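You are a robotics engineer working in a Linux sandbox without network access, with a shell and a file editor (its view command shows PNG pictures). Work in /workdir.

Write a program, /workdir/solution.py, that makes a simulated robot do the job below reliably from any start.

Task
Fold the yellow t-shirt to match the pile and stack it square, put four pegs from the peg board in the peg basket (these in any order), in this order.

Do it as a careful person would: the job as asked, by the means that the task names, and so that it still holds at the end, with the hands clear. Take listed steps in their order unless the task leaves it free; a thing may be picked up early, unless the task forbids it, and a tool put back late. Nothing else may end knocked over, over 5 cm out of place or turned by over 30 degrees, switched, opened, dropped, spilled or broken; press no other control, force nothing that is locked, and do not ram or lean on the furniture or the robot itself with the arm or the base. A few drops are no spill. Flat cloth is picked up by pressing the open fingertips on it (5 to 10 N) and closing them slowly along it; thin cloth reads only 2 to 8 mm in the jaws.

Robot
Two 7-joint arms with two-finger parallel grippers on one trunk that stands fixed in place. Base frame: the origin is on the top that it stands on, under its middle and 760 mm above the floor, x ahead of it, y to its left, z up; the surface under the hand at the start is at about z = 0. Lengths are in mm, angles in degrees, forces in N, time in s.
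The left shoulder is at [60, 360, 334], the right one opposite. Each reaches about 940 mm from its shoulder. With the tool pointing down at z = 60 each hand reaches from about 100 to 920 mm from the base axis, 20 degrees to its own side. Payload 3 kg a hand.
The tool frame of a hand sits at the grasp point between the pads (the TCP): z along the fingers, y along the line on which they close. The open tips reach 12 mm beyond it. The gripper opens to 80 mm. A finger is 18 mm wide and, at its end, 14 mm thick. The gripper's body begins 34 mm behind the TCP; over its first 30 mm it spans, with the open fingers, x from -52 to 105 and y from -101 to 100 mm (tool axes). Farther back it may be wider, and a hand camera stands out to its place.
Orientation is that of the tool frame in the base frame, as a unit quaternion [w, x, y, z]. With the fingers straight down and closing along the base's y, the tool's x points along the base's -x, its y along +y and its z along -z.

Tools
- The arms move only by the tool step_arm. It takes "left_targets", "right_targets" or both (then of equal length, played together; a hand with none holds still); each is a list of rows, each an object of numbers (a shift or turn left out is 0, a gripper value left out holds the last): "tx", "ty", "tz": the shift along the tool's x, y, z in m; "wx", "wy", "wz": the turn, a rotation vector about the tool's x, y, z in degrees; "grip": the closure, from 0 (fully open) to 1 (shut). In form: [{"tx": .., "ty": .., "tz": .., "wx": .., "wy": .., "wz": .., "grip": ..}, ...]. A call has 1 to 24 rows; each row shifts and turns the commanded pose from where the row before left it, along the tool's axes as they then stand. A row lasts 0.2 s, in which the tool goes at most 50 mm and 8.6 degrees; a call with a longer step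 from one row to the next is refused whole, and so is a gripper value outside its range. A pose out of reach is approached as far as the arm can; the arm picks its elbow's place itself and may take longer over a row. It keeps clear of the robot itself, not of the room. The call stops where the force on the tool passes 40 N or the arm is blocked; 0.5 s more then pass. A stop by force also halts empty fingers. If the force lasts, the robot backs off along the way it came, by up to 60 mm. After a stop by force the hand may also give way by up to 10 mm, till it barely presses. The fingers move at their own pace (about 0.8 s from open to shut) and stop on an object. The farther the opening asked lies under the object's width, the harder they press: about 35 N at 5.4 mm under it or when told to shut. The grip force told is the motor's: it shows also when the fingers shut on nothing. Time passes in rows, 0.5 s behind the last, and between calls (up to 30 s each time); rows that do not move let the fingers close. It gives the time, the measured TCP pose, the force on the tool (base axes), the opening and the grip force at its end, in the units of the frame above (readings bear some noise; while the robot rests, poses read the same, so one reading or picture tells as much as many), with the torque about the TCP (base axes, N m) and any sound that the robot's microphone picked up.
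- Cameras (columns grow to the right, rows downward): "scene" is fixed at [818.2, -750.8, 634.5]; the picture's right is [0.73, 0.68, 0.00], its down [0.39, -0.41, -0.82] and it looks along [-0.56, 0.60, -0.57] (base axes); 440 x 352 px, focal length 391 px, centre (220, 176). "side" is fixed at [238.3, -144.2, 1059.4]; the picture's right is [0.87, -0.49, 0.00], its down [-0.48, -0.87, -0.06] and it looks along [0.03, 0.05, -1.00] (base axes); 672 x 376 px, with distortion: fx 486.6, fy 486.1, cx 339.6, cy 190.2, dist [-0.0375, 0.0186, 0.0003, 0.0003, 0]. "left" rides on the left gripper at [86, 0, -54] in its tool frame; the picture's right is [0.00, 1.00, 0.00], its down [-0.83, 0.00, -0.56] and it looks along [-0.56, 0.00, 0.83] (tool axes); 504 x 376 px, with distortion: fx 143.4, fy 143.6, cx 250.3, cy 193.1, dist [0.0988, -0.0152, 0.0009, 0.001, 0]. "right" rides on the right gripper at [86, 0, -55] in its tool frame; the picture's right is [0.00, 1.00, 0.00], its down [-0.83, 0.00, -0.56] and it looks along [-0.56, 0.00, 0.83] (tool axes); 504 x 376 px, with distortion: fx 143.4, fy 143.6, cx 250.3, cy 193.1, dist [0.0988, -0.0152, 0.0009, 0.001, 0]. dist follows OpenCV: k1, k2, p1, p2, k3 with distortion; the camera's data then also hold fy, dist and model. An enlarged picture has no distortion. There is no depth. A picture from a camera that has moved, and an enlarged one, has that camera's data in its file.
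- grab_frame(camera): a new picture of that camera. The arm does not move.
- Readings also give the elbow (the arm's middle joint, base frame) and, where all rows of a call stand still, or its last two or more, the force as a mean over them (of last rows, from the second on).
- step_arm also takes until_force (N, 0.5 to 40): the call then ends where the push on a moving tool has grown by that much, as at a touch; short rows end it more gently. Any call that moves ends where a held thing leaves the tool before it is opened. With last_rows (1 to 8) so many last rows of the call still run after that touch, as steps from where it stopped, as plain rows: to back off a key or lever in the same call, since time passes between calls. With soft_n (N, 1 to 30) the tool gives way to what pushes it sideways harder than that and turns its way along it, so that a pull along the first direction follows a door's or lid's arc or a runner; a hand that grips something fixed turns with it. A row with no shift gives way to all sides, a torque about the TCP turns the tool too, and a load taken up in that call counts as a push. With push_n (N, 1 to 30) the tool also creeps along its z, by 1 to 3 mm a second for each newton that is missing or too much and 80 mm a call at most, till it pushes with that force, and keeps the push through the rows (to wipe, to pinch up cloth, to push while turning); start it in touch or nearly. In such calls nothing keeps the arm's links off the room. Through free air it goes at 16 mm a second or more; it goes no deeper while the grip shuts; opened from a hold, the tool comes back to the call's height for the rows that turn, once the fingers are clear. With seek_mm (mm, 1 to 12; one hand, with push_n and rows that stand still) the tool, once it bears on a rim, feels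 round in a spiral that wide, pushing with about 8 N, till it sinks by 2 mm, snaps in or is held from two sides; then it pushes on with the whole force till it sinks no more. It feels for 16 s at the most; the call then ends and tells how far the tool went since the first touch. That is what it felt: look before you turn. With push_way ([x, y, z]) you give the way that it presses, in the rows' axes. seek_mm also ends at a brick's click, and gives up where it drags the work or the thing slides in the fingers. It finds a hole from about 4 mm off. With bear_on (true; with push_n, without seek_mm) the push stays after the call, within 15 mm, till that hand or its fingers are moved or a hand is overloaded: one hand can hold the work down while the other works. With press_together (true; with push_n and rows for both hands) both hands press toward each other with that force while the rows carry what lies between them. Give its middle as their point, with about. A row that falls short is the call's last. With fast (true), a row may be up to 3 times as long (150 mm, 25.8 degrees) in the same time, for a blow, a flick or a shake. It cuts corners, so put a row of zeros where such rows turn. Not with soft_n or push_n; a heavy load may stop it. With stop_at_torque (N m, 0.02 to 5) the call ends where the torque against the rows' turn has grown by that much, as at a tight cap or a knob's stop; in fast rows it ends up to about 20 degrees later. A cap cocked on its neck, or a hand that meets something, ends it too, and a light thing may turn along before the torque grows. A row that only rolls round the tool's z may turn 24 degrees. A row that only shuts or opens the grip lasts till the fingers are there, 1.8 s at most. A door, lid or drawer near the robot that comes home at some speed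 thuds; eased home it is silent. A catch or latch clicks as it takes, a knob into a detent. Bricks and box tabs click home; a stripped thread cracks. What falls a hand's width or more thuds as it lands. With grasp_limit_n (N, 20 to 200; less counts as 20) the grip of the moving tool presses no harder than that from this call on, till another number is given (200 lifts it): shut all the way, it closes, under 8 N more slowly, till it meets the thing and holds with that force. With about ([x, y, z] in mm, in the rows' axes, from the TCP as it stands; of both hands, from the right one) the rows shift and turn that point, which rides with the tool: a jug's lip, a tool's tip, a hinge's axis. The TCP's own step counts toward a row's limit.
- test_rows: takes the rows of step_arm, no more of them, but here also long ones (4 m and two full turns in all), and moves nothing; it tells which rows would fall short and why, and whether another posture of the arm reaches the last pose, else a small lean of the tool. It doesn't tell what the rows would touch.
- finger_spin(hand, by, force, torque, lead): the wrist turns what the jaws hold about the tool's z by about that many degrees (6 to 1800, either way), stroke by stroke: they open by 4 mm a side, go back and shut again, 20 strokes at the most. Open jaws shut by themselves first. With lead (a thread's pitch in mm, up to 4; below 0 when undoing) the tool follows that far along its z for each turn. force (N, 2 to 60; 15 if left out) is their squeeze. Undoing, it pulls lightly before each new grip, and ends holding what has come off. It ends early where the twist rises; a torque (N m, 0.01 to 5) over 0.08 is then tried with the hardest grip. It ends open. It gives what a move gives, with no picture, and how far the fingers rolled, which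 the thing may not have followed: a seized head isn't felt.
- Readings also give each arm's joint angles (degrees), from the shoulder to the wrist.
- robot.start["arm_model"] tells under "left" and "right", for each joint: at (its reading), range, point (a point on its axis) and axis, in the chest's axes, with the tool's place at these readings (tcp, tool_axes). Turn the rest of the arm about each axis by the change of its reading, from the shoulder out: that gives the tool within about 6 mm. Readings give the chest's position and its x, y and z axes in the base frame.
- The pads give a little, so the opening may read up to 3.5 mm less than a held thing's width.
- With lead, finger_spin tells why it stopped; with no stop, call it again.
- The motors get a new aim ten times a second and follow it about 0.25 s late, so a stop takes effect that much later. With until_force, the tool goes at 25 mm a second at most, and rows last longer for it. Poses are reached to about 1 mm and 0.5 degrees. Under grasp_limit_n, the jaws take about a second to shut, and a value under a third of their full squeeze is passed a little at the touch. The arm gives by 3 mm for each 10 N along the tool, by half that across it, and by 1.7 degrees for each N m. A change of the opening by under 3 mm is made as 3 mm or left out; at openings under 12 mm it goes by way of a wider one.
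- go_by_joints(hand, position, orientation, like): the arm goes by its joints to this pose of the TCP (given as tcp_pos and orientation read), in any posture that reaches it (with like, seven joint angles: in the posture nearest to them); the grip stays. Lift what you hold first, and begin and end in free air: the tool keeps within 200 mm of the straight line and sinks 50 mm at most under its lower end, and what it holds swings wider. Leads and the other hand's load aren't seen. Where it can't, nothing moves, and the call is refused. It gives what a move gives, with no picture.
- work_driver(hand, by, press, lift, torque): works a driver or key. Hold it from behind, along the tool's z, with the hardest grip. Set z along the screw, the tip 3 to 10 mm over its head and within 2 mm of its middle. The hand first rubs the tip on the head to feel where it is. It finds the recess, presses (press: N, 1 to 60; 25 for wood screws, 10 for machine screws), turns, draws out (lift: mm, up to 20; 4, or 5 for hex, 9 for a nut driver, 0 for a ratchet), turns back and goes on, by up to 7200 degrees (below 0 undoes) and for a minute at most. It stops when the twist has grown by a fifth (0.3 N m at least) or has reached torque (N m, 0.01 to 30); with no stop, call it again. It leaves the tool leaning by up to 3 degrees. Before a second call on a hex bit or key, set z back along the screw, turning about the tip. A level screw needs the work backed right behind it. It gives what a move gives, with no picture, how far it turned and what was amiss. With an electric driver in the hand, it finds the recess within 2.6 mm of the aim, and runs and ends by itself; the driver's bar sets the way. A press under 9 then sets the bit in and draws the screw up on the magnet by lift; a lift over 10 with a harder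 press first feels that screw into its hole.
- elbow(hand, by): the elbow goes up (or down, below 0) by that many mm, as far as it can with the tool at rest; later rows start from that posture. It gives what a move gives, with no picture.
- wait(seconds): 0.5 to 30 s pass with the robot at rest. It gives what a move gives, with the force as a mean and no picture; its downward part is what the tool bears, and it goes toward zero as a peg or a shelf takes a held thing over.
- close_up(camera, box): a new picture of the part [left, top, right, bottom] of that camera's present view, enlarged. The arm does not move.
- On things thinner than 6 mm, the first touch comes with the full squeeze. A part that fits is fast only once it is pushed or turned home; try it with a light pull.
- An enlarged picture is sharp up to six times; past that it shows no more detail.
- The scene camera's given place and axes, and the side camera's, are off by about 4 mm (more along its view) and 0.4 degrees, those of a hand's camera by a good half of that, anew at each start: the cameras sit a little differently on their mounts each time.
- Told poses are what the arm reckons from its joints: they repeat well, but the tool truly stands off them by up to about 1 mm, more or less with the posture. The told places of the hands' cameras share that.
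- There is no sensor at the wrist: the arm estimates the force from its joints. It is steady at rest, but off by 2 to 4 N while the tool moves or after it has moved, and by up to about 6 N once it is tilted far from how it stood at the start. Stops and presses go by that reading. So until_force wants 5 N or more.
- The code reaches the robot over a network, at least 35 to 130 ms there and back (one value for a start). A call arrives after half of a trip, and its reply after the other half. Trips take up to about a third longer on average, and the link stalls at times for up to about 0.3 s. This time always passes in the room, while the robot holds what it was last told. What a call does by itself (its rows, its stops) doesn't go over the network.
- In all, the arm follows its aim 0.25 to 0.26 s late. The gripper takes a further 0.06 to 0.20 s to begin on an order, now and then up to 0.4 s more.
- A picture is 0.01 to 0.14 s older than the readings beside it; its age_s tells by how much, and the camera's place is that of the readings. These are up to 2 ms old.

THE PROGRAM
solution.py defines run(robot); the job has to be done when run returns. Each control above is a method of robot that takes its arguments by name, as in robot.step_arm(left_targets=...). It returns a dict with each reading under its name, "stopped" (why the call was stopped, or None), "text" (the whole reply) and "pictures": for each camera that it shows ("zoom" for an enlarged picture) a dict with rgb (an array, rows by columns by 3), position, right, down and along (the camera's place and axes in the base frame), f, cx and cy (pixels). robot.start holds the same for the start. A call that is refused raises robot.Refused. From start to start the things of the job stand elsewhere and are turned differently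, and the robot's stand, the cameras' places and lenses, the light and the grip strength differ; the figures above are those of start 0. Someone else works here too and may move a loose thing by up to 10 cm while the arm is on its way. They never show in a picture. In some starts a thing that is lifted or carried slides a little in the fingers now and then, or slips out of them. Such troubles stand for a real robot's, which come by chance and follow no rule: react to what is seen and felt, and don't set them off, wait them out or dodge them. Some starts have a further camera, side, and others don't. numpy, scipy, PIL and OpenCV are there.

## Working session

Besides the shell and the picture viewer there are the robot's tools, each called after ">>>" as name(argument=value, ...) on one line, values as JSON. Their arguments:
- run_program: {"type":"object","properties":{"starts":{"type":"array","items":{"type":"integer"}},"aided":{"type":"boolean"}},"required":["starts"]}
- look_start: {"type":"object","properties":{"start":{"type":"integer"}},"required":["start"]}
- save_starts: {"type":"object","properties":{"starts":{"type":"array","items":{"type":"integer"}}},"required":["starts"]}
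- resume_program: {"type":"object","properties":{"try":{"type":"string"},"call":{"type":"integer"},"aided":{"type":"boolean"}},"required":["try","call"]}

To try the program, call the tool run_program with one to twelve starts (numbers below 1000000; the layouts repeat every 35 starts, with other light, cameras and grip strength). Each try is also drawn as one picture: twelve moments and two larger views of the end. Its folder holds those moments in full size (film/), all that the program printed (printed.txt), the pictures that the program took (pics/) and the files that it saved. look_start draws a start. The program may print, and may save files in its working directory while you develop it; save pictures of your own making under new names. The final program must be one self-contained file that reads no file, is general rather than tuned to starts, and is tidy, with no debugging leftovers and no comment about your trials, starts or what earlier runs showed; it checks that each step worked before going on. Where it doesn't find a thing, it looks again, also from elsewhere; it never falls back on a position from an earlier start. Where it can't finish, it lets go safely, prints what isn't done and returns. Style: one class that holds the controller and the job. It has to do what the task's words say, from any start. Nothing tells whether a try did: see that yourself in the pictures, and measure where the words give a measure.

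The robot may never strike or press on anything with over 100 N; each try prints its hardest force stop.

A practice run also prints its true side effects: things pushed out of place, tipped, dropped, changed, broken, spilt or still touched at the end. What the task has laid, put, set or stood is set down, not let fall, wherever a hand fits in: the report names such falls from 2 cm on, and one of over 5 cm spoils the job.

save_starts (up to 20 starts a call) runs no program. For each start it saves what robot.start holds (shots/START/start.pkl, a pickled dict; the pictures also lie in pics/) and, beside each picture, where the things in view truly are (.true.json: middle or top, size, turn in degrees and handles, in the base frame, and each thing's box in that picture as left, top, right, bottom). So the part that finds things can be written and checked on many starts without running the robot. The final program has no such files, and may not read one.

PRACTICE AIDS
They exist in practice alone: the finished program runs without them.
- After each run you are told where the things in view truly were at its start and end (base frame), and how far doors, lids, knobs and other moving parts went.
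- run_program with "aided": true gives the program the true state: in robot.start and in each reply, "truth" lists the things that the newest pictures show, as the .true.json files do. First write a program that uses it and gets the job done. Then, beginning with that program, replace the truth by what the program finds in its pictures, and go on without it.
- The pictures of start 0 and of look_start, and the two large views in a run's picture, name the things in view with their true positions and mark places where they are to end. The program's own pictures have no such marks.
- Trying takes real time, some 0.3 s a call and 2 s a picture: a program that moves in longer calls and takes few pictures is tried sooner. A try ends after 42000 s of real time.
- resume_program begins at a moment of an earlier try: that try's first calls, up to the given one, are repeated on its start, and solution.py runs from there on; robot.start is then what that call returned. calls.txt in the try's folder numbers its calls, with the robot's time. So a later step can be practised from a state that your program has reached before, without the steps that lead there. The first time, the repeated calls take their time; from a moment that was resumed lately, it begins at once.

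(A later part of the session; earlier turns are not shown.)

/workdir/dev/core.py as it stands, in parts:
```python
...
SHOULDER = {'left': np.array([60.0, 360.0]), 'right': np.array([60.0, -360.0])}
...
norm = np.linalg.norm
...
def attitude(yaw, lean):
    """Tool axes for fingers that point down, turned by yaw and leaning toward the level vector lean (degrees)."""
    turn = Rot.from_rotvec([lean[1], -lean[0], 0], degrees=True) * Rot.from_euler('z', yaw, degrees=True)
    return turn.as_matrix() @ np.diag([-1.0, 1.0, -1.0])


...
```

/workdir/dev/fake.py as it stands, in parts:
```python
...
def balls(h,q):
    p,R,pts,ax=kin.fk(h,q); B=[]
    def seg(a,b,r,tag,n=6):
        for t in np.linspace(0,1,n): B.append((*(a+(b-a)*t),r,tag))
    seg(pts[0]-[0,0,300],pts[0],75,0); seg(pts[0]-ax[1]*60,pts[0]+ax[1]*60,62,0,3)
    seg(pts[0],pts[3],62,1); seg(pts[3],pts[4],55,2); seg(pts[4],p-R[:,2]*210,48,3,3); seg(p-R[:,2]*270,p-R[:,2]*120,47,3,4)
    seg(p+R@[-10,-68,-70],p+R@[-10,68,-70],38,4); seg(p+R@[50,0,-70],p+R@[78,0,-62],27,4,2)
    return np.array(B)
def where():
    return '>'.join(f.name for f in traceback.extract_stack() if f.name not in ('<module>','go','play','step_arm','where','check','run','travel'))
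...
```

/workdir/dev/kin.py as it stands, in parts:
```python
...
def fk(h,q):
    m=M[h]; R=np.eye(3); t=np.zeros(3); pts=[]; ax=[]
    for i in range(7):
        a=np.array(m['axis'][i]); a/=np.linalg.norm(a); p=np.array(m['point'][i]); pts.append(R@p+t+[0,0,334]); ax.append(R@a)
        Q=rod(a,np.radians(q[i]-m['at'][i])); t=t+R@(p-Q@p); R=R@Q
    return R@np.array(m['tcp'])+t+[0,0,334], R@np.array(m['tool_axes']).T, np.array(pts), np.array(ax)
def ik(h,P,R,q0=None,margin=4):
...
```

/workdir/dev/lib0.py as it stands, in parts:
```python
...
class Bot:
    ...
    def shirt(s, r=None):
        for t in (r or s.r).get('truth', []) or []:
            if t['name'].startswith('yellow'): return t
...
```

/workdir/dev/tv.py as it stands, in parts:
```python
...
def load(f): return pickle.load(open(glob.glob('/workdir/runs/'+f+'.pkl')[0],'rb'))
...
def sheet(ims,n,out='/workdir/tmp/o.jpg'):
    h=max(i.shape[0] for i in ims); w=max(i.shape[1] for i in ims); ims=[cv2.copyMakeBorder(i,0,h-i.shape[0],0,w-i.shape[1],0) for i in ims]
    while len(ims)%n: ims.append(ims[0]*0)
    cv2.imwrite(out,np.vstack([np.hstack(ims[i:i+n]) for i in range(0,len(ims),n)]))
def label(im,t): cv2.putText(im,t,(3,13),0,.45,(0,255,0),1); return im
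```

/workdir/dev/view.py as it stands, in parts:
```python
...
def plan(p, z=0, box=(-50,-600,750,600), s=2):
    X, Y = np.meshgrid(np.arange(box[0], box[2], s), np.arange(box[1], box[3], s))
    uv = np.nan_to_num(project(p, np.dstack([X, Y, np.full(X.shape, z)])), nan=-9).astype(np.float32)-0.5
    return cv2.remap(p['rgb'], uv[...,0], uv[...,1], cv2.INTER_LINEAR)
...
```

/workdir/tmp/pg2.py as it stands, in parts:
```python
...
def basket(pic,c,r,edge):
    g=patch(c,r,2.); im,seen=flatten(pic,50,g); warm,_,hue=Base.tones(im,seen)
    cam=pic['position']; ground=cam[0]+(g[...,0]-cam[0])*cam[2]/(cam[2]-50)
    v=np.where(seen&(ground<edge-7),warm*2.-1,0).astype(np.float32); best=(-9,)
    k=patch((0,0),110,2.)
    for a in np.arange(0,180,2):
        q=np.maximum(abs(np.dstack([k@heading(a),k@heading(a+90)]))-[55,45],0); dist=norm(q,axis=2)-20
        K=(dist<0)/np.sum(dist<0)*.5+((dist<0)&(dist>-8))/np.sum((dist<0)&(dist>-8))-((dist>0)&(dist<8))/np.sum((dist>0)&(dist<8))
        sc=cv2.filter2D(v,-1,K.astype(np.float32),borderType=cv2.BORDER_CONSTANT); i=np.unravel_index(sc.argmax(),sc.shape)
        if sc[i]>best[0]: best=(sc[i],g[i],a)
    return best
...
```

```bash
cd /workdir; cat dev/kin.py; cat > tmp/pk.py <<'E'
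import sys,json,glob,numpy as np
sys.path[:0]=['/workdir/dev']; from core import *; import kin; from fake import balls
for s in range(35):
    P=[]
    for f in glob.glob(f'shots/{s}/pics/*.true.json'):
        d=json.load(open(f)); d=d if isinstance(d,list) else d.get('things',d)
        for t in d:
            if t['name']=='peg' and 'centre' in t and t['centre'] not in [p['centre'] for p in P]: P.append(t)
    P.sort(key=lambda t:norm(t['centre'][:2]-SHOULDER['right']))
    print(s,*['(%d,%d,%d y%d r%d l%d)'%(*t['centre'],t['yaw'],norm(t['centre'][:2]-SHOULDER['right']),norm(t['centre'][:2]-SHOULDER['left'])) for t in P if norm(t['centre'][:2]-SHOULDER['right'])<280])
rng=np.random.default_rng(0)
for p in ((227,-348,24),(270,-400,24),(310,-380,24)):
    seen=[]
    for k in range(60):
        q0=rng.uniform([-120,-90,-150,120,-150,20,-100],[120,90,150,175,150,180,100]); q,e=kin.ik('right',np.array(p,float),attitude(90,(0,0)),q0,margin=3)
        if e<1:
            X=balls('right',q); a,b=X[X[:,4]<=1],X[X[:,4]>=3]; seen.append((*q.round(),*kin.fk('right',q)[2][3].round(),(norm(a[:,None,:3]-b[None,:,:3],axis=2)-a[:,None,3]-b[None,:,3]).min().round()))
    print(p,len(seen)); [print('  ',[int(v) for v in x]) for x in sorted(seen,key=lambda x:-x[9])[:7]]
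E
python3 tmp/pk.py
```

```text
import numpy as np, pickle
from scipy.spatial.transform import Rotation as Rot
from scipy.optimize import least_squares
M = pickle.load(open('/workdir/shots/0/start.pkl','rb'))['arm_model']
def down(yaw=0.0, pitch=0.0, roll=0.0):
    return Rot.from_euler('ZYX', [yaw, -pitch, roll], degrees=True).as_matrix() @ np.diag([-1.0, 1.0, -1.0])
def rod(a,t):
    K=np.array([[0,-a[2],a[1]],[a[2],0,-a[0]],[-a[1],a[0],0]]); return np.eye(3)+np.sin(t)*K+(1-np.cos(t))*K@K
def fk(h,q):
    m=M[h]; R=np.eye(3); t=np.zeros(3); pts=[]; ax=[]
    for i in range(7):
        a=np.array(m['axis'][i]); a/=np.linalg.norm(a); p=np.array(m['point'][i]); pts.append(R@p+t+[0,0,334]); ax.append(R@a)
        Q=rod(a,np.radians(q[i]-m['at'][i])); t=t+R@(p-Q@p); R=R@Q
    return R@np.array(m['tcp'])+t+[0,0,334], R@np.array(m['tool_axes']).T, np.array(pts), np.array(ax)
def ik(h,P,R,q0=None,margin=4):
    rg=np.array(M[h]['range']); lo,hi=rg[:,0]+margin,rg[:,1]-margin
    q=np.array(M[h]['at'] if q0 is None else q0,float)
    for it in range(80):
        p,Q,pts,ax=fk(h,q); e=np.r_[(P-p)/300,Rot.from_matrix(R@Q.T).as_rotvec()]
        if np.linalg.norm(e)<2e-3: break
        J=np.vstack([np.cross(ax,p-pts).T/300,ax.T]); free=np.ones(7)
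        for _ in range(3):
            Jf=J*free; d=np.degrees(Jf.T@np.linalg.solve(Jf@Jf.T+1e-3*np.eye(6),e))
            bad=((q<=lo)&(d<0))|((q>=hi)&(d>0))
            if not bad.any(): break
            free[bad]=0
        q=np.clip(q+d*min(1,15/np.abs(d).max()),lo,hi)
    return q,np.linalg.norm(e)*300
if __name__=='__main__':
    for z in (15,100,300,560):
        for pitch in (0,-20):
            print('z',z,'pitch',pitch,end=': ')
            for r in (180,210,240,270,300,330,700,750,800,850):
                u=np.array([.6,.8]); q,e=ik('right',np.r_[np.array([60,-360])+u*r,z],down(53,pitch if r<500 else -pitch))
                print(r,'%d(%d,%d)'%(e,q[3],q[5]),end=' ')
            print()
0 (228,-240,18 y81 r206 l623) (274,-243,18 y88 r243 l639)
1 (282,-398,18 y90 r225 l789) (328,-394,18 y97 r270 l800)
2 (248,-344,16 y-82 r188 l728) (314,-383,18 y56 r255 l785)
3 (272,-408,18 y-99 r217 l796) (314,-352,18 y104 r254 l755)
4 (204,-263,17 y175 r173 l639) (271,-302,18 y84 r218 l694) (317,-309,18 y79 r262 l716)
5 (242,-381,18 y-171 r183 l763) (309,-382,18 y95 r249 l782)
6 (264,-371,18 y-44 r204 l758) (335,-389,18 y93 r276 l797)
7 (262,-387,18 y-90 r203 l773) (311,-349,18 y90 r251 l752)
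8 (270,-386,18 y83 r211 l774) (316,-388,18 y90 r257 l790)
9 (254,-325,18 y-172 r197 l711) (265,-253,18 y100 r231 l646) (311,-247,18 y95 r275 l656)
10 (279,-383,8 y-3 r220 l774) (323,-299,18 y87 r269 l709)
11 (275,-443,18 y-83 r230 l831) (325,-408,18 y103 r269 l812)
12 (250,-355,18 y-103 r190 l739) (307,-376,18 y100 r247 l776)
13 (248,-353,18 y-42 r188 l737) (313,-382,18 y93 r253 l783)
14 (276,-417,18 y95 r223 l806) (321,-409,18 y102 r265 l812)
15 (278,-372,18 y-99 r218 l763) (320,-324,18 y92 r262 l731)
16 (249,-383,18 y-41 r190 l766) (313,-368,18 y97 r253 l770)
17 (267,-341,18 y87 r207 l730) (313,-340,18 y94 r253 l744)
18 (247,-355,17 y-119 r187 l739) (318,-367,18 y85 r258 l771)
19 (265,-347,18 y82 r205 l736) (310,-349,18 y89 r250 l751)
20 (261,-397,17 y3 r204 l783) (332,-382,18 y94 r272 l790)
21 (260,-379,8 y-14 r200 l765) (312,-292,18 y84 r261 l699)
22 (256,-333,18 y118 r197 l720) (312,-373,18 y81 r252 l775)
23 (283,-373,18 y-105 r223 l766) (316,-394,18 y78 r258 l796)
24 (218,-322,18 y-72 r162 l700) (278,-344,18 y96 r218 l736) (324,-341,18 y91 r264 l749)
25 (244,-369,18 y145 r184 l751) (311,-358,18 y97 r251 l760)
26 (276,-300,18 y89 r224 l694) (322,-297,18 y96 r269 l707)
27 (248,-374,16 y-117 r188 l757) (323,-391,18 y97 r264 l795)
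28 (272,-390,18 y69 r214 l779) (316,-403,18 y76 r259 l804)
29 (308,-368,18 y108 r248 l769)
30 (272,-365,18 y99 r212 l755) (316,-354,18 y106 r256 l758)
31 (231,-287,18 y79 r185 l669) (277,-292,18 y86 r227 l687) (323,-296,18 y81 r270 l706)
32 (273,-245,18 y87 r242 l641)
33 (254,-437,18 y79 r208 l820) (308,-391,18 y101 r249 l790)
34 (287,-425,8 y163 r236 l817) (315,-349,18 y78 r255 l753)
(227, -348, 24) 42
   [133, -15, -156, 171, -130, 8, 17, 192, -451, 619, -12]
   [-47, 15, 24, 171, -130, 8, 17, 192, -451, 619, -12]
   [-30, 15, 12, 169, -138, 4, 29, 207, -425, 619, -12]
   [-46, 15, 24, 171, -130, 8, 17, 192, -451, 619, -12]
   [133, -15, -156, 171, -130, 8, 16, 192, -451, 619, -12]
   [133, -15, -156, 171, -130, 8, 17, 192, -451, 619, -12]
   [133, -15, -156, 171, -130, 8, 17, 192, -451, 619, -12]
(270, -400, 24) 46
   [-136, -17, 151, 168, 111, 9, -185, 204, -277, 615, 32]
   [8, 16, 1, 164, 124, 0, -205, 225, -336, 615, 32]
   [-26, 16, -4, 163, -127, -1, 8, 209, -438, 614, 32]
   [-72, 18, 34, 169, -110, 11, -19, 154, -500, 614, 32]
   [-8, 19, 7, 157, 153, -5, 116, 238, -374, 608, 32]
   [-8, 19, 7, 157, 153, -5, 116, 238, -374, 608, 32]
   [-15, 18, -7, 158, -149, -5, 37, 228, -416, 608, 32]
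(310, -380, 24) 46
   [-33, 16, 8, 164, -99, 2, -17, 205, -442, 615, 69]
   [-16, 16, -8, 164, -99, -2, -14, 217, -418, 615, 69]
   [134, -17, -161, 165, -98, 5, -20, 195, -459, 614, 69]
   [3, 17, 12, 163, 101, -3, -177, 227, -335, 614, 69]
   [-6, 17, -17, 162, -104, -5, -8, 226, -402, 612, 69]
   [-1, 19, -21, 159, -114, -7, 3, 235, -391, 608, 69]
   [23, 21, -43, 168, -76, -14, -33, 237, -346, 608, 70]/workdir/dev/kin.py:27: RuntimeWarning: divide by zero encountered in scalar divide
  q=np.clip(q+d*min(1,15/np.abs(d).max()),lo,hi)
```

```bash
mkdir -p /workdir/src; cd /workdir; cat > src/a_geo.py <<'E'
"""Folds the yellow t-shirt and stacks it on its pile, then puts the four pegs in their basket.

The shirt is shaken out and laid face down with its collar away from the robot. Its sides are folded in, it is
lifted by the shoulders, and it is laid on the pile in one to-and-fro stroke that folds it in half, collar on top.
Everything is found in pictures of the hand cameras, redrawn as plans of the table. Units are mm and degrees.
"""
import itertools

import cv2
import numpy as np
from numpy.linalg import norm
from scipy import ndimage as ndi
from scipy.spatial.transform import Rotation

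HANDS = ('left', 'right')
SIDE = {'left': 1.0, 'right': -1.0}
OTHER = {'left': 'right', 'right': 'left'}
SHOULDER = {'left': np.array([60.0, 360.0]), 'right': np.array([60.0, -360.0])}
SHOULDER_HEIGHT = 334
WRIST_SPAN = (222, 690)
BODY = np.array([(x, y, -34) for x in (-40, 0, 40) for y in (-100, -50, 0, 50, 100)]
                + [(x, y, -38) for x in (75, 105) for y in (-25, 25)], float)

CELL = 2.0
ORIGIN = np.array([-40.0, -600.0])
GRID = np.dstack(np.meshgrid(ORIGIN[0] + CELL * np.arange(400), ORIGIN[1] + CELL * np.arange(600)))
X, Y = GRID[..., 0], GRID[..., 1]

FOLD = 91
PILE_TOP = 52
PILE_SIZE = np.array([224.0, 184.0])
BASKET_HALF = np.array([75.0, 65.0])
RIM = 50


def unit(v):
    return np.asarray(v, float) / max(norm(v), 1e-9)


def heading(deg):
    return np.array([np.cos(np.radians(deg)), np.sin(np.radians(deg))])


def axes(deg):
    return np.array([heading(deg), heading(deg + 90)])


def angle(v):
    return float(np.degrees(np.arctan2(v[1], v[0])))


def wrap(deg, near=0.0, period=360):
    return near + (deg - near + period / 2) % period - period / 2


def at(xy, z):
    return np.array([xy[0], xy[1], z], float)


def box(middle, half_x, half_y):
    return [at(np.add(middle, (x, y)), 0) for x in (-half_x, half_x) for y in (-half_y, half_y)]


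def attitude(yaw, lean):
    """Tool axes for fingers that point down, turned by yaw and leaning toward the level vector lean."""
    turn = Rotation.from_rotvec([lean[1], -lean[0], 0], degrees=True) * Rotation.from_euler('z', yaw, degrees=True)
    return turn.as_matrix() @ np.diag([-1.0, 1.0, -1.0])


def strain(hand, pos, lean):
    """By how much a pose puts the wrist too near to its shoulder or too far from it."""
    fingers = attitude(0, lean)[:, 2]
    flange = np.asarray(pos, float) - at(SHOULDER[hand], SHOULDER_HEIGHT) - 207 * fingers
    level = at(flange, 0)
    span = norm(flange - 88 * unit(level - fingers * (level @ fingers)))
    return max(WRIST_SPAN[0] - span, span - WRIST_SPAN[1], 0)


def reachable(hand, pos, lean=(0, 0), way=None):
    """The lean nearest to the given one, changed along way, with which the arm reaches pos."""
    way = unit(pos[:2] - SHOULDER[hand]) if way is None else way
    leans = [np.asarray(lean, float) + k * way for k in sorted(range(-40, 41), key=abs)]
    easy = next((tried for tried in leans if strain(hand, pos, tried) == 0), None)
    return min(leans, key=lambda tried: strain(hand, pos, tried)) if easy is None else easy


def project(pic, points):
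    d = np.asarray(points, float) - pic['position']
    depth = d @ pic['along']
    depth = np.where(depth > 1.0, depth, np.nan)
    x, y = d @ pic['right'] / depth, d @ pic['down'] / depth
    if pic.get('dist') is not None:
        k1, k2, _, _, k3 = pic['dist']
        r = np.minimum(x * x + y * y, 4.5)
        x, y = np.array([x, y]) * (1 + r * (k1 + r * (k2 + r * k3)))
    return np.stack([pic['cx'] + pic['f'] * x, pic['cy'] + pic.get('fy', pic['f']) * y], -1)


def flatten(pic, z, grid=GRID):
    """A picture redrawn as a plan of the level z, and which of the plan's cells it shows."""
    uv = project(pic, np.dstack([grid, np.full(grid.shape[:2], float(z))]))
    u, v = np.moveaxis(np.nan_to_num(uv, nan=-9.0).astype(np.float32) - 0.5, 2, 0)
    height, width = pic['rgb'].shape[:2]
    seen = (u >= 0) & (u <= width - 1) & (v >= 0) & (v <= height - 1)
    return cv2.remap(pic['rgb'], u.copy(), v.copy(), cv2.INTER_LINEAR).astype(np.float32), seen


def tones(image, seen):
    """Warm cells (wood, the shirt), blue cells, and a hue that runs from red (0) over wood to yellow (0.75)."""
    bright = image.max(2)
    table = np.median(image[seen & (bright <= np.percentile(bright[seen], 25))], 0) + 8
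    r, g, b = np.moveaxis(cv2.GaussianBlur(image, (0, 0), 0.6) / (table / table.mean()) ** 0.7, 2, 0)
    level = table.mean() - 8
    warm = seen & (r - b > 0.36 * r) & (r - b > 0.45 * level + 8)
    blue = seen & (b - r > 0.22 * b) & (b > 1.3 * level + 10)
    hue = ndi.gaussian_filter((g - b) * warm, 1) / np.maximum(ndi.gaussian_filter((r - b) * warm, 1), 1)
    return warm, blue, hue


def disc(mm):
    n = 2 * int(round(mm / CELL)) + 1
    return cv2.getStructuringElement(cv2.MORPH_ELLIPSE, (n, n))


def grow(mask, *steps):
    for mm in steps:
        mask = (cv2.dilate if mm > 0 else cv2.erode)(mask.astype(np.uint8), disc(abs(mm))) > 0
    return mask


def area(mask):
    return float(mask.sum()) * CELL ** 2


def parts(mask, least):
    """The connected parts of a mask that have at least that area, the largest first."""
    labels, n = ndi.label(mask)
    sizes = np.bincount(labels.ravel(), minlength=n + 1)[1:] * CELL ** 2
    return [ndi.binary_fill_holes(labels == i + 1) for i in np.argsort(-sizes) if sizes[i] >= least]


def sample(plan, points):
    cells = (np.asarray(points, float) - ORIGIN) / CELL
    values = ndi.map_coordinates(plan.astype(np.float32), cells.reshape(-1, 2).T[::-1], order=1)
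    return values.reshape(cells.shape[:-1])


def window(mask, origin, direction, lengths, widths):
    """A mask sampled in a turned frame: one row for each length along the direction, one column for each width."""
    return sample(mask, origin + np.dstack(np.meshgrid(lengths, widths, indexing='ij')) @ axes(direction)) > 0.5


def outline(mask):
    rings = cv2.findContours(mask.astype(np.uint8), cv2.RETR_EXTERNAL, cv2.CHAIN_APPROX_NONE)[0]
    return max(rings, key=len)[:, 0] * CELL + ORIGIN


def inward(mask, tip, depth):
    points = GRID[mask]
    return tip + depth * unit(points[norm(points - tip, axis=1) < 42].mean(0) - tip)


def corners(mask, radius=30):
    """Convex corners of a shape, each with the share of a disc round it that the shape fills."""
    ring, kernel = outline(mask), disc(radius).astype(np.float32)
    filled = sample(cv2.filter2D(mask.astype(np.float32), -1, kernel / kernel.sum()), ring)
    found = []
    for i in np.argsort(filled):
        if filled[i] < 0.43 and filled[i] <= filled[norm(ring - ring[i], axis=1) < radius].min():
            if all(norm(ring[i] - tip) > radius for tip, _ in found):
                found.append((ring[i], filled[i]))
    return found


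def rectangle(mask, near, span):
    """Middle, direction and size of the rectangle that a shape's sides follow."""
    points, ring, fits = GRID[mask], outline(mask), []
    for direction in near + np.arange(-span, span + 0.1, 0.5):
        low, high = np.percentile(points @ axes(direction).T, [5, 95], axis=0)
        middle, half = (low + high) / 2, (high - low) / 1.8
        miss = np.minimum(abs((abs(ring @ axes(direction).T - middle) - half).max(1)), 10).mean()
        fits.append((miss, middle @ axes(direction), direction, 2 * half))
    return min(fits, key=lambda fit: fit[0])[1:]


def straight_ends(mask):
    """Pairs of corners that could end the hem: how unlike it they are, the corners, the way into the shirt."""
    for (p, sharp_p), (q, sharp_q) in itertools.combinations(corners(mask), 2):
        half, middle, way = norm(p - q) / 2, (p + q) / 2, angle(p - q) + 90
        if not 108 < half < 168:
            continue
        way += 180 * ((GRID[mask].mean(0) - middle) @ heading(way) < 0)
        inside = window(mask, middle, way, np.arange(14, 130, 8), np.linspace(14 - half, half - 14, 20)).mean()
        before = window(mask, middle, way, np.arange(-60, -22, 6), np.linspace(-half, half, 20)).mean()
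        beside = max(window(mask, middle, way, np.arange(0, 130, 8), side * np.arange(175, 215, 5)).mean()
                     for side in (-1, 1))
        unlike = 1 - inside + before + beside + max(sharp_p + sharp_q - 0.6, 0) + abs(2 * half - 295) / 500
        yield unlike, p, q, way


def pattern(mask, hem, way):
    """A spread shirt's hem middle and neck, its width, and how badly its far end fits a collar between shoulders."""
    lengths, widths = np.arange(-40, 480, CELL), np.arange(-260, 261, CELL)
    trunk = np.arange(30, 201, CELL)
    for _ in range(2):
        rows = window(mask, hem, way, trunk, widths)
        low, high = widths[rows.argmax(1)], widths[::-1][rows[:, ::-1].argmax(1)]
        slope, shift = np.polyfit(trunk, (low + high) / 2, 1)
        hem, way = hem + shift * heading(way + 90), way + np.degrees(np.arctan(slope))
    shape = window(mask, hem, way, lengths, widths)
    near, far = lengths[shape.argmax(0)], lengths[::-1][shape[::-1].argmax(0)] * shape.any(0)
    fits = []
    for shift, tilt in itertools.product(range(-50, 51, 2), np.arange(-0.15, 0.16, 0.05)):
        span = abs(widths - shift) < 100
        u = widths[span] - shift
        rest = far[span] - tilt * u - np.interp(abs(u), [0, 25, 46, 60, 100], [0, 1, 9, -3, -17])
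        fits.append((np.minimum(abs(rest - np.median(rest)), 15).mean() + 3 * abs(tilt), np.median(rest), shift))
    misfit, length, shift = min(fits)
    return dict(hem=hem + np.median(near[abs(widths) < 110]) * heading(way), neck=hem + (length, shift) @ axes(way),
                width=np.median(high - low), skew=shift, misfit=misfit)


def patch(middle, radius, step):
    ticks = np.arange(-radius, radius + step / 2, step)
    return np.dstack(np.meshgrid(middle[0] + ticks, middle[1] + ticks))


def find_basket(pic, near, radius, directions, edge):
    """Middle and long direction of the basket's rim, or None."""
    grid, eye = patch(near, radius + 100, CELL), pic['position']
    image, seen = flatten(pic, RIM, grid)
    on_table = eye[0] + (grid[..., 0] - eye[0]) * eye[2] / (eye[2] - RIM) < edge - 7
    warm, _, hue = tones(image, seen)
    woven = np.where(seen & on_table, warm * 2.0 - 1, 0).astype(np.float32)
    fits = []
    for direction in directions:
        out = norm(np.maximum(abs(patch((0, 0), 110, CELL) @ axes(direction).T) - (BASKET_HALF - 20), 0), axis=2) - 20
        zones = (0.5, out < 0), (1, abs(out + 4) < 4), (-1, abs(out - 4) < 4)
        kernel = sum(weight * zone / zone.sum() for weight, zone in zones).astype(np.float32)
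        score = cv2.filter2D(woven, -1, kernel, borderType=cv2.BORDER_CONSTANT)
        score[norm(grid - near, axis=2) > radius] = 0
        cell = np.unravel_index(score.argmax(), score.shape)
        fits.append((score[cell], grid[cell], direction))
    score, middle, direction = max(fits, key=lambda fit: fit[0])
    return (middle, direction) if score > 1.2 else None


def find_pegs(pic, grid, free, directions):
    """Pale bars of a peg's size on the free cells of a plan: (contrast, middle, direction), the clearest first."""
    step = grid[0, 1, 0] - grid[0, 0, 0]
    image, seen = flatten(pic, 22, grid)
    if not (seen & free).any():
        return []
    wood = tones(image, seen)[0] & free
    if wood.sum() * step ** 2 < 600:
        return []
    _, green, blue = np.moveaxis(np.log(image + 4), 2, 0)
    tint = np.clip((green - blue) / np.median((green - blue)[wood]) * 5 - 1.2, 0, 1)
    ground = np.median(blue[wood] if wood.sum() * step ** 2 > 7000 else blue[seen & free])
    pale = (np.clip(blue - ground, 0, 0.55) * tint * free).astype(np.float32)
    pale = cv2.morphologyEx(pale, cv2.MORPH_CLOSE, disc(4 * CELL / step))

    def mean(frame, length, width):
        inside = np.minimum(frame - (length[0], width[0]), (length[1], width[1]) - frame)
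        kernel = np.clip(inside / step + 0.5, 0, 1).prod(2).astype(np.float32)
        return cv2.filter2D(pale, -1, kernel / kernel.sum(), borderType=cv2.BORDER_CONSTANT)

    scores = []
    for direction in directions:
        frame = patch((0, 0), 60, step) @ axes(direction).T
        steps = [mean(frame, third, (-7, 7)) - np.maximum(mean(frame, third, (-18, -11)), mean(frame, third, (11, 18)))
                 for third in ((-42, -14), (-14, 14), (14, 42))]
        steps += [mean(frame, end, (-7, 7)) - mean(frame, past, (-7, 7))
                  for end, past in (((30, 42), (47, 56)), ((-42, -30), (-56, -47)))]
        scores.append(0.6 * np.mean(steps, 0) + 0.4 * np.min(steps, 0))
    best, turn, found = np.max(scores, 0), np.argmax(scores, 0), []
    while best.max() > 0.17:
        cell = np.unravel_index(best.argmax(), best.shape)
        found.append((best[cell], grid[cell], directions[turn[cell]]))
        best[(abs((grid - grid[cell]) @ axes(found[-1][2]).T) < (60, 20)).all(2)] = 0
    return found
E
cat > tmp/pf4.py <<'E'
import sys,glob,pickle,time; sys.path[:0]=['/workdir/src','/workdir/dev']; import tv; from a_geo import *
F=sorted(f for f in glob.glob('/workdir/runs/0[01][0-9]_start*/*.pkl') if f.split('/')[-1][3:].startswith(('c1','c2','c3','c4','c5','end')) and f.split('/')[-2][:3]>='008')
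seen_=set(); ims=[]
for f in F:
    d=pickle.load(open(f,'rb')); t=tv.tr(d,'yellow'); key=(f.split('/')[-2],d['time'])
    if not t or key in seen_: continue
    seen_.add(key); th=np.unpackbits(d['things'])[:240000].reshape(600,400)>0
    image,seen=flatten(d['pic'],6); warm,blue,hue=tones(image,seen); bare=~grow(th,4)&(X<d['edge']-7)
    level=np.median(hue[grow(warm&bare,-6)&(hue>.62)]); red=warm&(hue<.3)
    yellow=warm&((hue>level-.08)|red)&(X<d['edge']+30); core=parts(grow(yellow,4,-8,4),3000)[0]
    m=parts(grow(core|warm&bare&grow(core,14),-2,2),3000)[0]
    oc=np.array(t['own_corners'])[:,:2]; n=np.array(t['neck'][:2]); p=f.split('/'); name=p[-2][1:3]+'/'+p[-2][9:]+' '+p[-1][3:-4]
    H=sorted([h for h in straight_ends(m) if min(max(norm(h[1]-oc[i]),norm(h[2]-oc[1-i])) for i in (0,1))<70],key=lambda h:h[0])
    if not H: continue
    _,p,q,way=H[0]; t0=time.time(); S=pattern(m,(p+q)/2,way); a=angle(S['neck']-S['hem']); L=norm(S['neck']-S['hem'])
    r,g,b=np.moveaxis(image,2,0); red=grow(m,-4)&(hue<.3)&warm; leaf=grow(m,-6)&(g>1.0*r)&grow(red,30)
    lv=((GRID[leaf].mean(0)-GRID[red].mean(0))@heading(way)).round() if leaf.sum()>3 else None
    print(name,'W %.0f L %.0f skew %d fit %.1f neck err'%(S['width'],L,S['skew'],S['misfit']),((n-S['neck'])@axes(a).T).round(),'area %d red %d leaf %d'%(area(m),area(red),area(leaf)),lv,round(time.time()-t0,2))
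    im=np.ascontiguousarray(image[...,::-1].astype(np.uint8)); cv2.drawContours(im,cv2.findContours(m.astype(np.uint8),0,1)[0],-1,(255,0,255),1); ims.append(tv.label(cv2.resize(im[::-1][150:480,50:360],None,fx=.6,fy=.6,interpolation=3),name))
tv.sheet(ims[:60],10)
E
python3 tmp/pf4.py
```

```text
08/0 c1 W 318 L 237 skew -48 fit 3.5 neck err [-121.   14.] area 75576 red 1648 leaf 0 None 0.03
08/0 c2 W 318 L 275 skew -26 fit 3.0 neck err [-132.   -6.] area 89400 red 3020 leaf 0 None 0.02
08/0 c3 W 310 L 427 skew 32 fit 2.6 neck err [-4.  5.] area 142980 red 0 leaf 0 None 0.02
08/0 c4 W 310 L 424 skew 8 fit 3.1 neck err [-5.  6.] area 133816 red 0 leaf 0 None 0.02
08/0 c5 W 273 L 427 skew -18 fit 4.9 neck err [-8.  2.] area 128300 red 0 leaf 0 None 0.02
08/0 end W 236 L 424 skew 18 fit 5.2 neck err [ -5. -13.] area 99328 red 0 leaf 0 None 0.02
08/1 c1 W 324 L 263 skew 48 fit 5.8 neck err [-96.   8.] area 91676 red 20 leaf 60 -19.0 0.02
08/1 c2 W 314 L 417 skew 30 fit 2.7 neck err [-2.  1.] area 137416 red 0 leaf 0 None 0.02
08/1 c3 W 314 L 415 skew 28 fit 3.0 neck err [-3. -5.] area 136204 red 0 leaf 0 None 0.02
08/1 c4 W 314 L 419 skew 26 fit 2.4 neck err [-2. -3.] area 139304 red 0 leaf 0 None 0.02
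08/10 c4 W 314 L 315 skew 50 fit 4.6 neck err [-111.  -50.] area 105312 red 0 leaf 0 None 0.02
08/10 c5 W 312 L 415 skew 10 fit 2.9 neck err [-5. -3.] area 132908 red 0 leaf 0 None 0.02
08/10 end W 306 L 420 skew -22 fit 2.0 neck err [-3. -4.] area 132856 red 0 leaf 0 None 0.02
08/2 c1 W 316 L 282 skew -44 fit 5.5 neck err [-121.   -1.] area 93012 red 2232 leaf 0 None 0.02
08/2 c2 W 314 L 269 skew -8 fit 3.7 neck err [-105.  -22.] area 88880 red 1924 leaf 0 None 0.02
08/2 c3 W 302 L 415 skew 30 fit 2.9 neck err [-2.  1.] area 128520 red 0 leaf 0 None 0.03
08/2 c4 W 304 L 426 skew -2 fit 2.1 neck err [-1. -4.] area 136052 red 0 leaf 0 None 0.03
08/21 c1 W 272 L 357 skew -2 fit 3.3 neck err [-7. -3.] area 105412 red 0 leaf 0 None 0.02
08/21 c2 W 172 L 151 skew 4 fit 10.3 neck err [-43.  55.] area 32972 red 0 leaf 0 None 0.03
08/21 c4 W 374 L 311 skew -4 fit 3.5 neck err [-8. -6.] area 100692 red 1152 leaf 76 17.0 0.03
08/21 c5 W 314 L 330 skew -50 fit 4.5 neck err [-112.   27.] area 111316 red 0 leaf 0 None 0.02
08/21 end W 240 L 149 skew -30 fit 9.2 neck err [3. 3.] area 41712 red 488 leaf 0 None 0.02
08/24 c1 W 317 L 236 skew 50 fit 4.7 neck err [-128.  -14.] area 78064 red 1816 leaf 0 None 0.02
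08/24 c2 W 312 L 252 skew 6 fit 4.9 neck err [-102.   13.] area 81584 red 0 leaf 0 None 0.02
08/24 c3 W 314 L 423 skew -12 fit 2.8 neck err [2. 3.] area 141896 red 3076 leaf 196 45.0 0.03
08/24 c4 W 312 L 283 skew -50 fit 3.2 neck err [-127.   34.] area 89420 red 2404 leaf 0 None 0.02
08/24 c5 W 308 L 416 skew -18 fit 3.1 neck err [ 3. -2.] area 140164 red 0 leaf 0 None 0.02
08/26 c1 W 308 L 314 skew 50 fit 5.8 neck err [-68. -53.] area 103668 red 336 leaf 0 None 0.02
08/26 c2 W 310 L 419 skew 4 fit 1.2 neck err [ 4. -2.] area 136644 red 2988 leaf 128 46.0 0.03
08/26 c3 W 312 L 420 skew 2 fit 1.2 neck err [ 3. -2.] area 137588 red 2960 leaf 128 46.0 0.02
08/26 c4 W 312 L 422 skew 2 fit 1.4 neck err [ 3. -2.] area 137876 red 3000 leaf 132 46.0 0.03
08/26 c5 W 520 L 115 skew -38 fit 12.0 neck err [131. 110.] area 27160 red 0 leaf 0 None 0.02
08/26 end W 195 L 353 skew -12 fit 10.8 neck err [ 58. -23.] area 71032 red 0 leaf 0 None 0.02
08/3 c1 W 320 L 293 skew 50 fit 4.0 neck err [-119.   -3.] area 99320 red 0 leaf 0 None 0.02
08/3 c2 W 318 L 423 skew 24 fit 4.0 neck err [-6.  2.] area 141668 red 0 leaf 0 None 0.02
08/31 c2 W 304 L 428 skew -12 fit 4.1 neck err [-6.  8.] area 135100 red 2760 leaf 0 None 0.02
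08/31 c3 W 305 L 427 skew -12 fit 3.9 neck err [-5.  8.] area 135188 red 2820 leaf 0 None 0.02
08/31 c4 W 304 L 428 skew -12 fit 4.0 neck err [-6.  8.] area 135156 red 2844 leaf 0 None 0.02
08/31 c5 W 305 L 426 skew -12 fit 4.0 neck err [-5.  8.] area 135108 red 2712 leaf 0 None 0.02
08/31 end W 304 L 428 skew -12 fit 4.1 neck err [-5.  7.] area 135332 red 2800 leaf 0 None 0.02
08/4 c2 W 310 L 383 skew -26 fit 4.0 neck err [-6.  1.] area 121908 red 0 leaf 0 None 0.02
08/4 c3 W 190 L 148 skew 12 fit 9.9 neck err [-38.  25.] area 35132 red 404 leaf 0 None 0.02
08/4 end W 241 L 359 skew -16 fit 10.9 neck err [-51. -44.] area 75540 red 2032 leaf 108 -0.0 0.02
08/6 c1 W 278 L 345 skew 36 fit 3.4 neck err [-15. -26.] area 103400 red 0 leaf 0 None 0.03
08/6 c2 W 294 L 401 skew 12 fit 3.5 neck err [-11. -17.] area 119544 red 0 leaf 0 None 0.04
08/6 c3 W 304 L 410 skew 6 fit 2.9 neck err [ -4. -16.] area 128548 red 0 leaf 0 None 0.03
08/9 c1 W 244 L 306 skew 44 fit 4.8 neck err [-30. -15.] area 81448 red 0 leaf 0 None 0.03
08/9 c2 W 284 L 356 skew -36 fit 3.5 neck err [  1. -14.] area 106388 red 2120 leaf 32 33.0 0.02
08/9 c4 W 314 L 331 skew 50 fit 4.6 neck err [-98. -41.] area 111508 red 0 leaf 0 None 0.02
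08/9 end W 314 L 417 skew -14 fit 2.7 neck err [ 3. -5.] area 134076 red 3076 leaf 76 46.0 0.02
09/0 c1 W 326 L 243 skew -50 fit 3.6 neck err [-127.   14.] area 79204 red 2000 leaf 0 None 0.02
09/0 c2 W 312 L 425 skew 14 fit 4.0 neck err [ 5. -7.] area 137804 red 0 leaf 0 None 0.02
09/1 c1 W 322 L 281 skew 50 fit 5.0 neck err [-132.   12.] area 94948 red 0 leaf 0 None 0.03
09/1 c2 W 320 L 420 skew -10 fit 2.7 neck err [-4. -3.] area 140888 red 2988 leaf 132 46.0 0.03
09/15 c2 W 310 L 318 skew -50 fit 6.3 neck err [-62. 100.] area 106168 red 0 leaf 0 None 0.04
09/15 c3 W 312 L 373 skew 2 fit 3.2 neck err [-2.  5.] area 122620 red 3012 leaf 112 49.0 0.03
09/16 c1 W 316 L 268 skew 20 fit 4.6 neck err [-124.  -30.] area 91428 red 2700 leaf 0 None 0.02
09/16 c2 W 312 L 429 skew 12 fit 3.3 neck err [-0. -7.] area 139980 red 0 leaf 0 None 0.02
09/16 c3 W 322 L 420 skew 6 fit 1.3 neck err [-2. -1.] area 140632 red 0 leaf 0 None 0.02
09/18 c1 W 324 L 284 skew -50 fit 5.2 neck err [-144.   70.] area 91352 red 0 leaf 0 None 0.02
09/18 c2 W 314 L 422 skew -22 fit 2.7 neck err [-10.   1.] area 141640 red 3096 leaf 100 45.0 0.02
09/19 c1 W 310 L 269 skew -50 fit 5.6 neck err [-118.   10.] area 90368 red 2028 leaf 0 None 0.02
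09/19 c2 W 319 L 423 skew -10 fit 1.2 neck err [4. 5.] area 142628 red 3108 leaf 124 47.0 0.02
09/2 c1 W 322 L 276 skew -22 fit 4.0 neck err [-71.  -5.] area 95976 red 2256 leaf 0 None 0.02
09/2 c3 W 248 L 405 skew 30 fit 6.2 neck err [  32. -105.] area 99380 red 0 leaf 0 None 0.02
09/2 c4 W 248 L 405 skew 32 fit 6.0 neck err [  32. -106.] area 99412 red 0 leaf 0 None 0.02
09/2 end W 248 L 405 skew 30 fit 6.0 neck err [  32. -104.] area 99340 red 0 leaf 0 None 0.02
09/24 c1 W 329 L 304 skew -16 fit 12.0 neck err [-183.   20.] area 74508 red 1628 leaf 0 None 0.02
09/24 c2 W 316 L 421 skew 6 fit 4.5 neck err [-3.  1.] area 140116 red 0 leaf 0 None 0.02
09/27 c1 W 316 L 268 skew 50 fit 4.4 neck err [-141.  -48.] area 90800 red 1924 leaf 0 None 0.02
09/27 c2 W 320 L 423 skew -8 fit 1.5 neck err [ 0. -4.] area 139912 red 3060 leaf 172 47.0 0.02
09/3 c1 W 320 L 296 skew 50 fit 4.6 neck err [-123.   -4.] area 99536 red 0 leaf 0 None 0.02
09/3 c2 W 314 L 423 skew -10 fit 2.5 neck err [-10.   3.] area 137332 red 3072 leaf 104 46.0 0.02
09/8 c1 W 316 L 249 skew -14 fit 4.7 neck err [-118.  -13.] area 86608 red 1980 leaf 0 None 0.02
09/8 c2 W 316 L 414 skew 16 fit 3.3 neck err [ 2. -8.] area 132076 red 0 leaf 0 None 0.02
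11/0 c1 W 322 L 254 skew -50 fit 4.8 neck err [-140.    1.] area 85932 red 2360 leaf 0 None 0.02
11/0 c2 W 312 L 418 skew 16 fit 4.4 neck err [ 5. -6.] area 136280 red 0 leaf 0 None 0.02
11/1 c1 W 318 L 274 skew 50 fit 5.2 neck err [-130.   10.] area 93856 red 284 leaf 132 -18.0 0.02
11/1 c2 W 312 L 400 skew -8 fit 2.5 neck err [-1.  5.] area 127836 red 2996 leaf 132 47.0 0.02
11/15 c1 W 322 L 266 skew 50 fit 4.4 neck err [-152.    1.] area 88628 red 1416 leaf 36 -24.0 0.02
11/15 c2 W 290 L 413 skew 2 fit 2.9 neck err [-1. 17.] area 124560 red 3100 leaf 132 47.0 0.02
11/16 c1 W 318 L 270 skew -50 fit 5.1 neck err [-131.    4.] area 89860 red 2592 leaf 0 None 0.02
11/16 c2 W 316 L 431 skew 6 fit 3.8 neck err [1. 8.] area 143012 red 0 leaf 0 None 0.02
11/18 c2 W 303 L 328 skew -48 fit 4.6 neck err [-72.  11.] area 96980 red 824 leaf 72 30.0 0.02
11/18 c3 W 302 L 388 skew 8 fit 2.2 neck err [-7. -1.] area 127404 red 3060 leaf 108 45.0 0.02
11/18 end W 318 L 412 skew 2 fit 3.3 neck err [-7.  2.] area 134848 red 3028 leaf 104 45.0 0.02
11/19 c1 W 318 L 262 skew -36 fit 5.3 neck err [-120.   -6.] area 89348 red 2308 leaf 0 None 0.03
11/19 c2 W 310 L 425 skew 4 fit 4.7 neck err [1. 3.] area 136844 red 0 leaf 0 None 0.03
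11/2 c1 W 318 L 270 skew -50 fit 5.1 neck err [-100.    6.] area 90080 red 1892 leaf 0 None 0.03
11/2 c2 W 314 L 430 skew 28 fit 6.3 neck err [ 2. -2.] area 122236 red 0 leaf 0 None 0.02
11/24 c1 W 326 L 246 skew -48 fit 5.4 neck err [-144.   42.] area 83848 red 496 leaf 188 -26.0 0.03
11/24 c2 W 316 L 379 skew 0 fit 3.3 neck err [-9.  4.] area 125588 red 3076 leaf 196 48.0 0.02
11/24 c3 W 320 L 388 skew -6 fit 3.3 neck err [-7.  9.] area 127880 red 3008 leaf 196 47.0 0.02
11/24 end W 202 L 410 skew 20 fit 4.6 neck err [-46. -54.] area 81408 red 16 leaf 0 None 0.02
11/25 c1 W 320 L 286 skew 50 fit 5.0 neck err [-114.   -7.] area 96640 red 0 leaf 0 None 0.02
11/25 c2 W 320 L 406 skew -14 fit 2.2 neck err [-8. -1.] area 133520 red 3084 leaf 128 48.0 0.02
11/27 c1 W 317 L 269 skew 28 fit 4.8 neck err [-128.  -31.] area 92016 red 1584 leaf 0 None 0.02
11/27 c2 W 316 L 415 skew 8 fit 2.7 neck err [1. 3.] area 139032 red 0 leaf 0 None 0.02
11/3 c1 W 322 L 284 skew 4 fit 4.8 neck err [-119.   23.] area 98828 red 0 leaf 0 None 0.02
11/3 c2 W 320 L 424 skew -6 fit 3.2 neck err [-7.  5.] area 136552 red 3072 leaf 104 47.0 0.03
11/8 c1 W 318 L 285 skew -50 fit 4.0 neck err [-128.    8.] area 94912 red 2500 leaf 0 None 0.02
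11/8 c2 W 306 L 422 skew 16 fit 5.8 neck err [  5. -19.] area 129692 red 0 leaf 0 None 0.02
```

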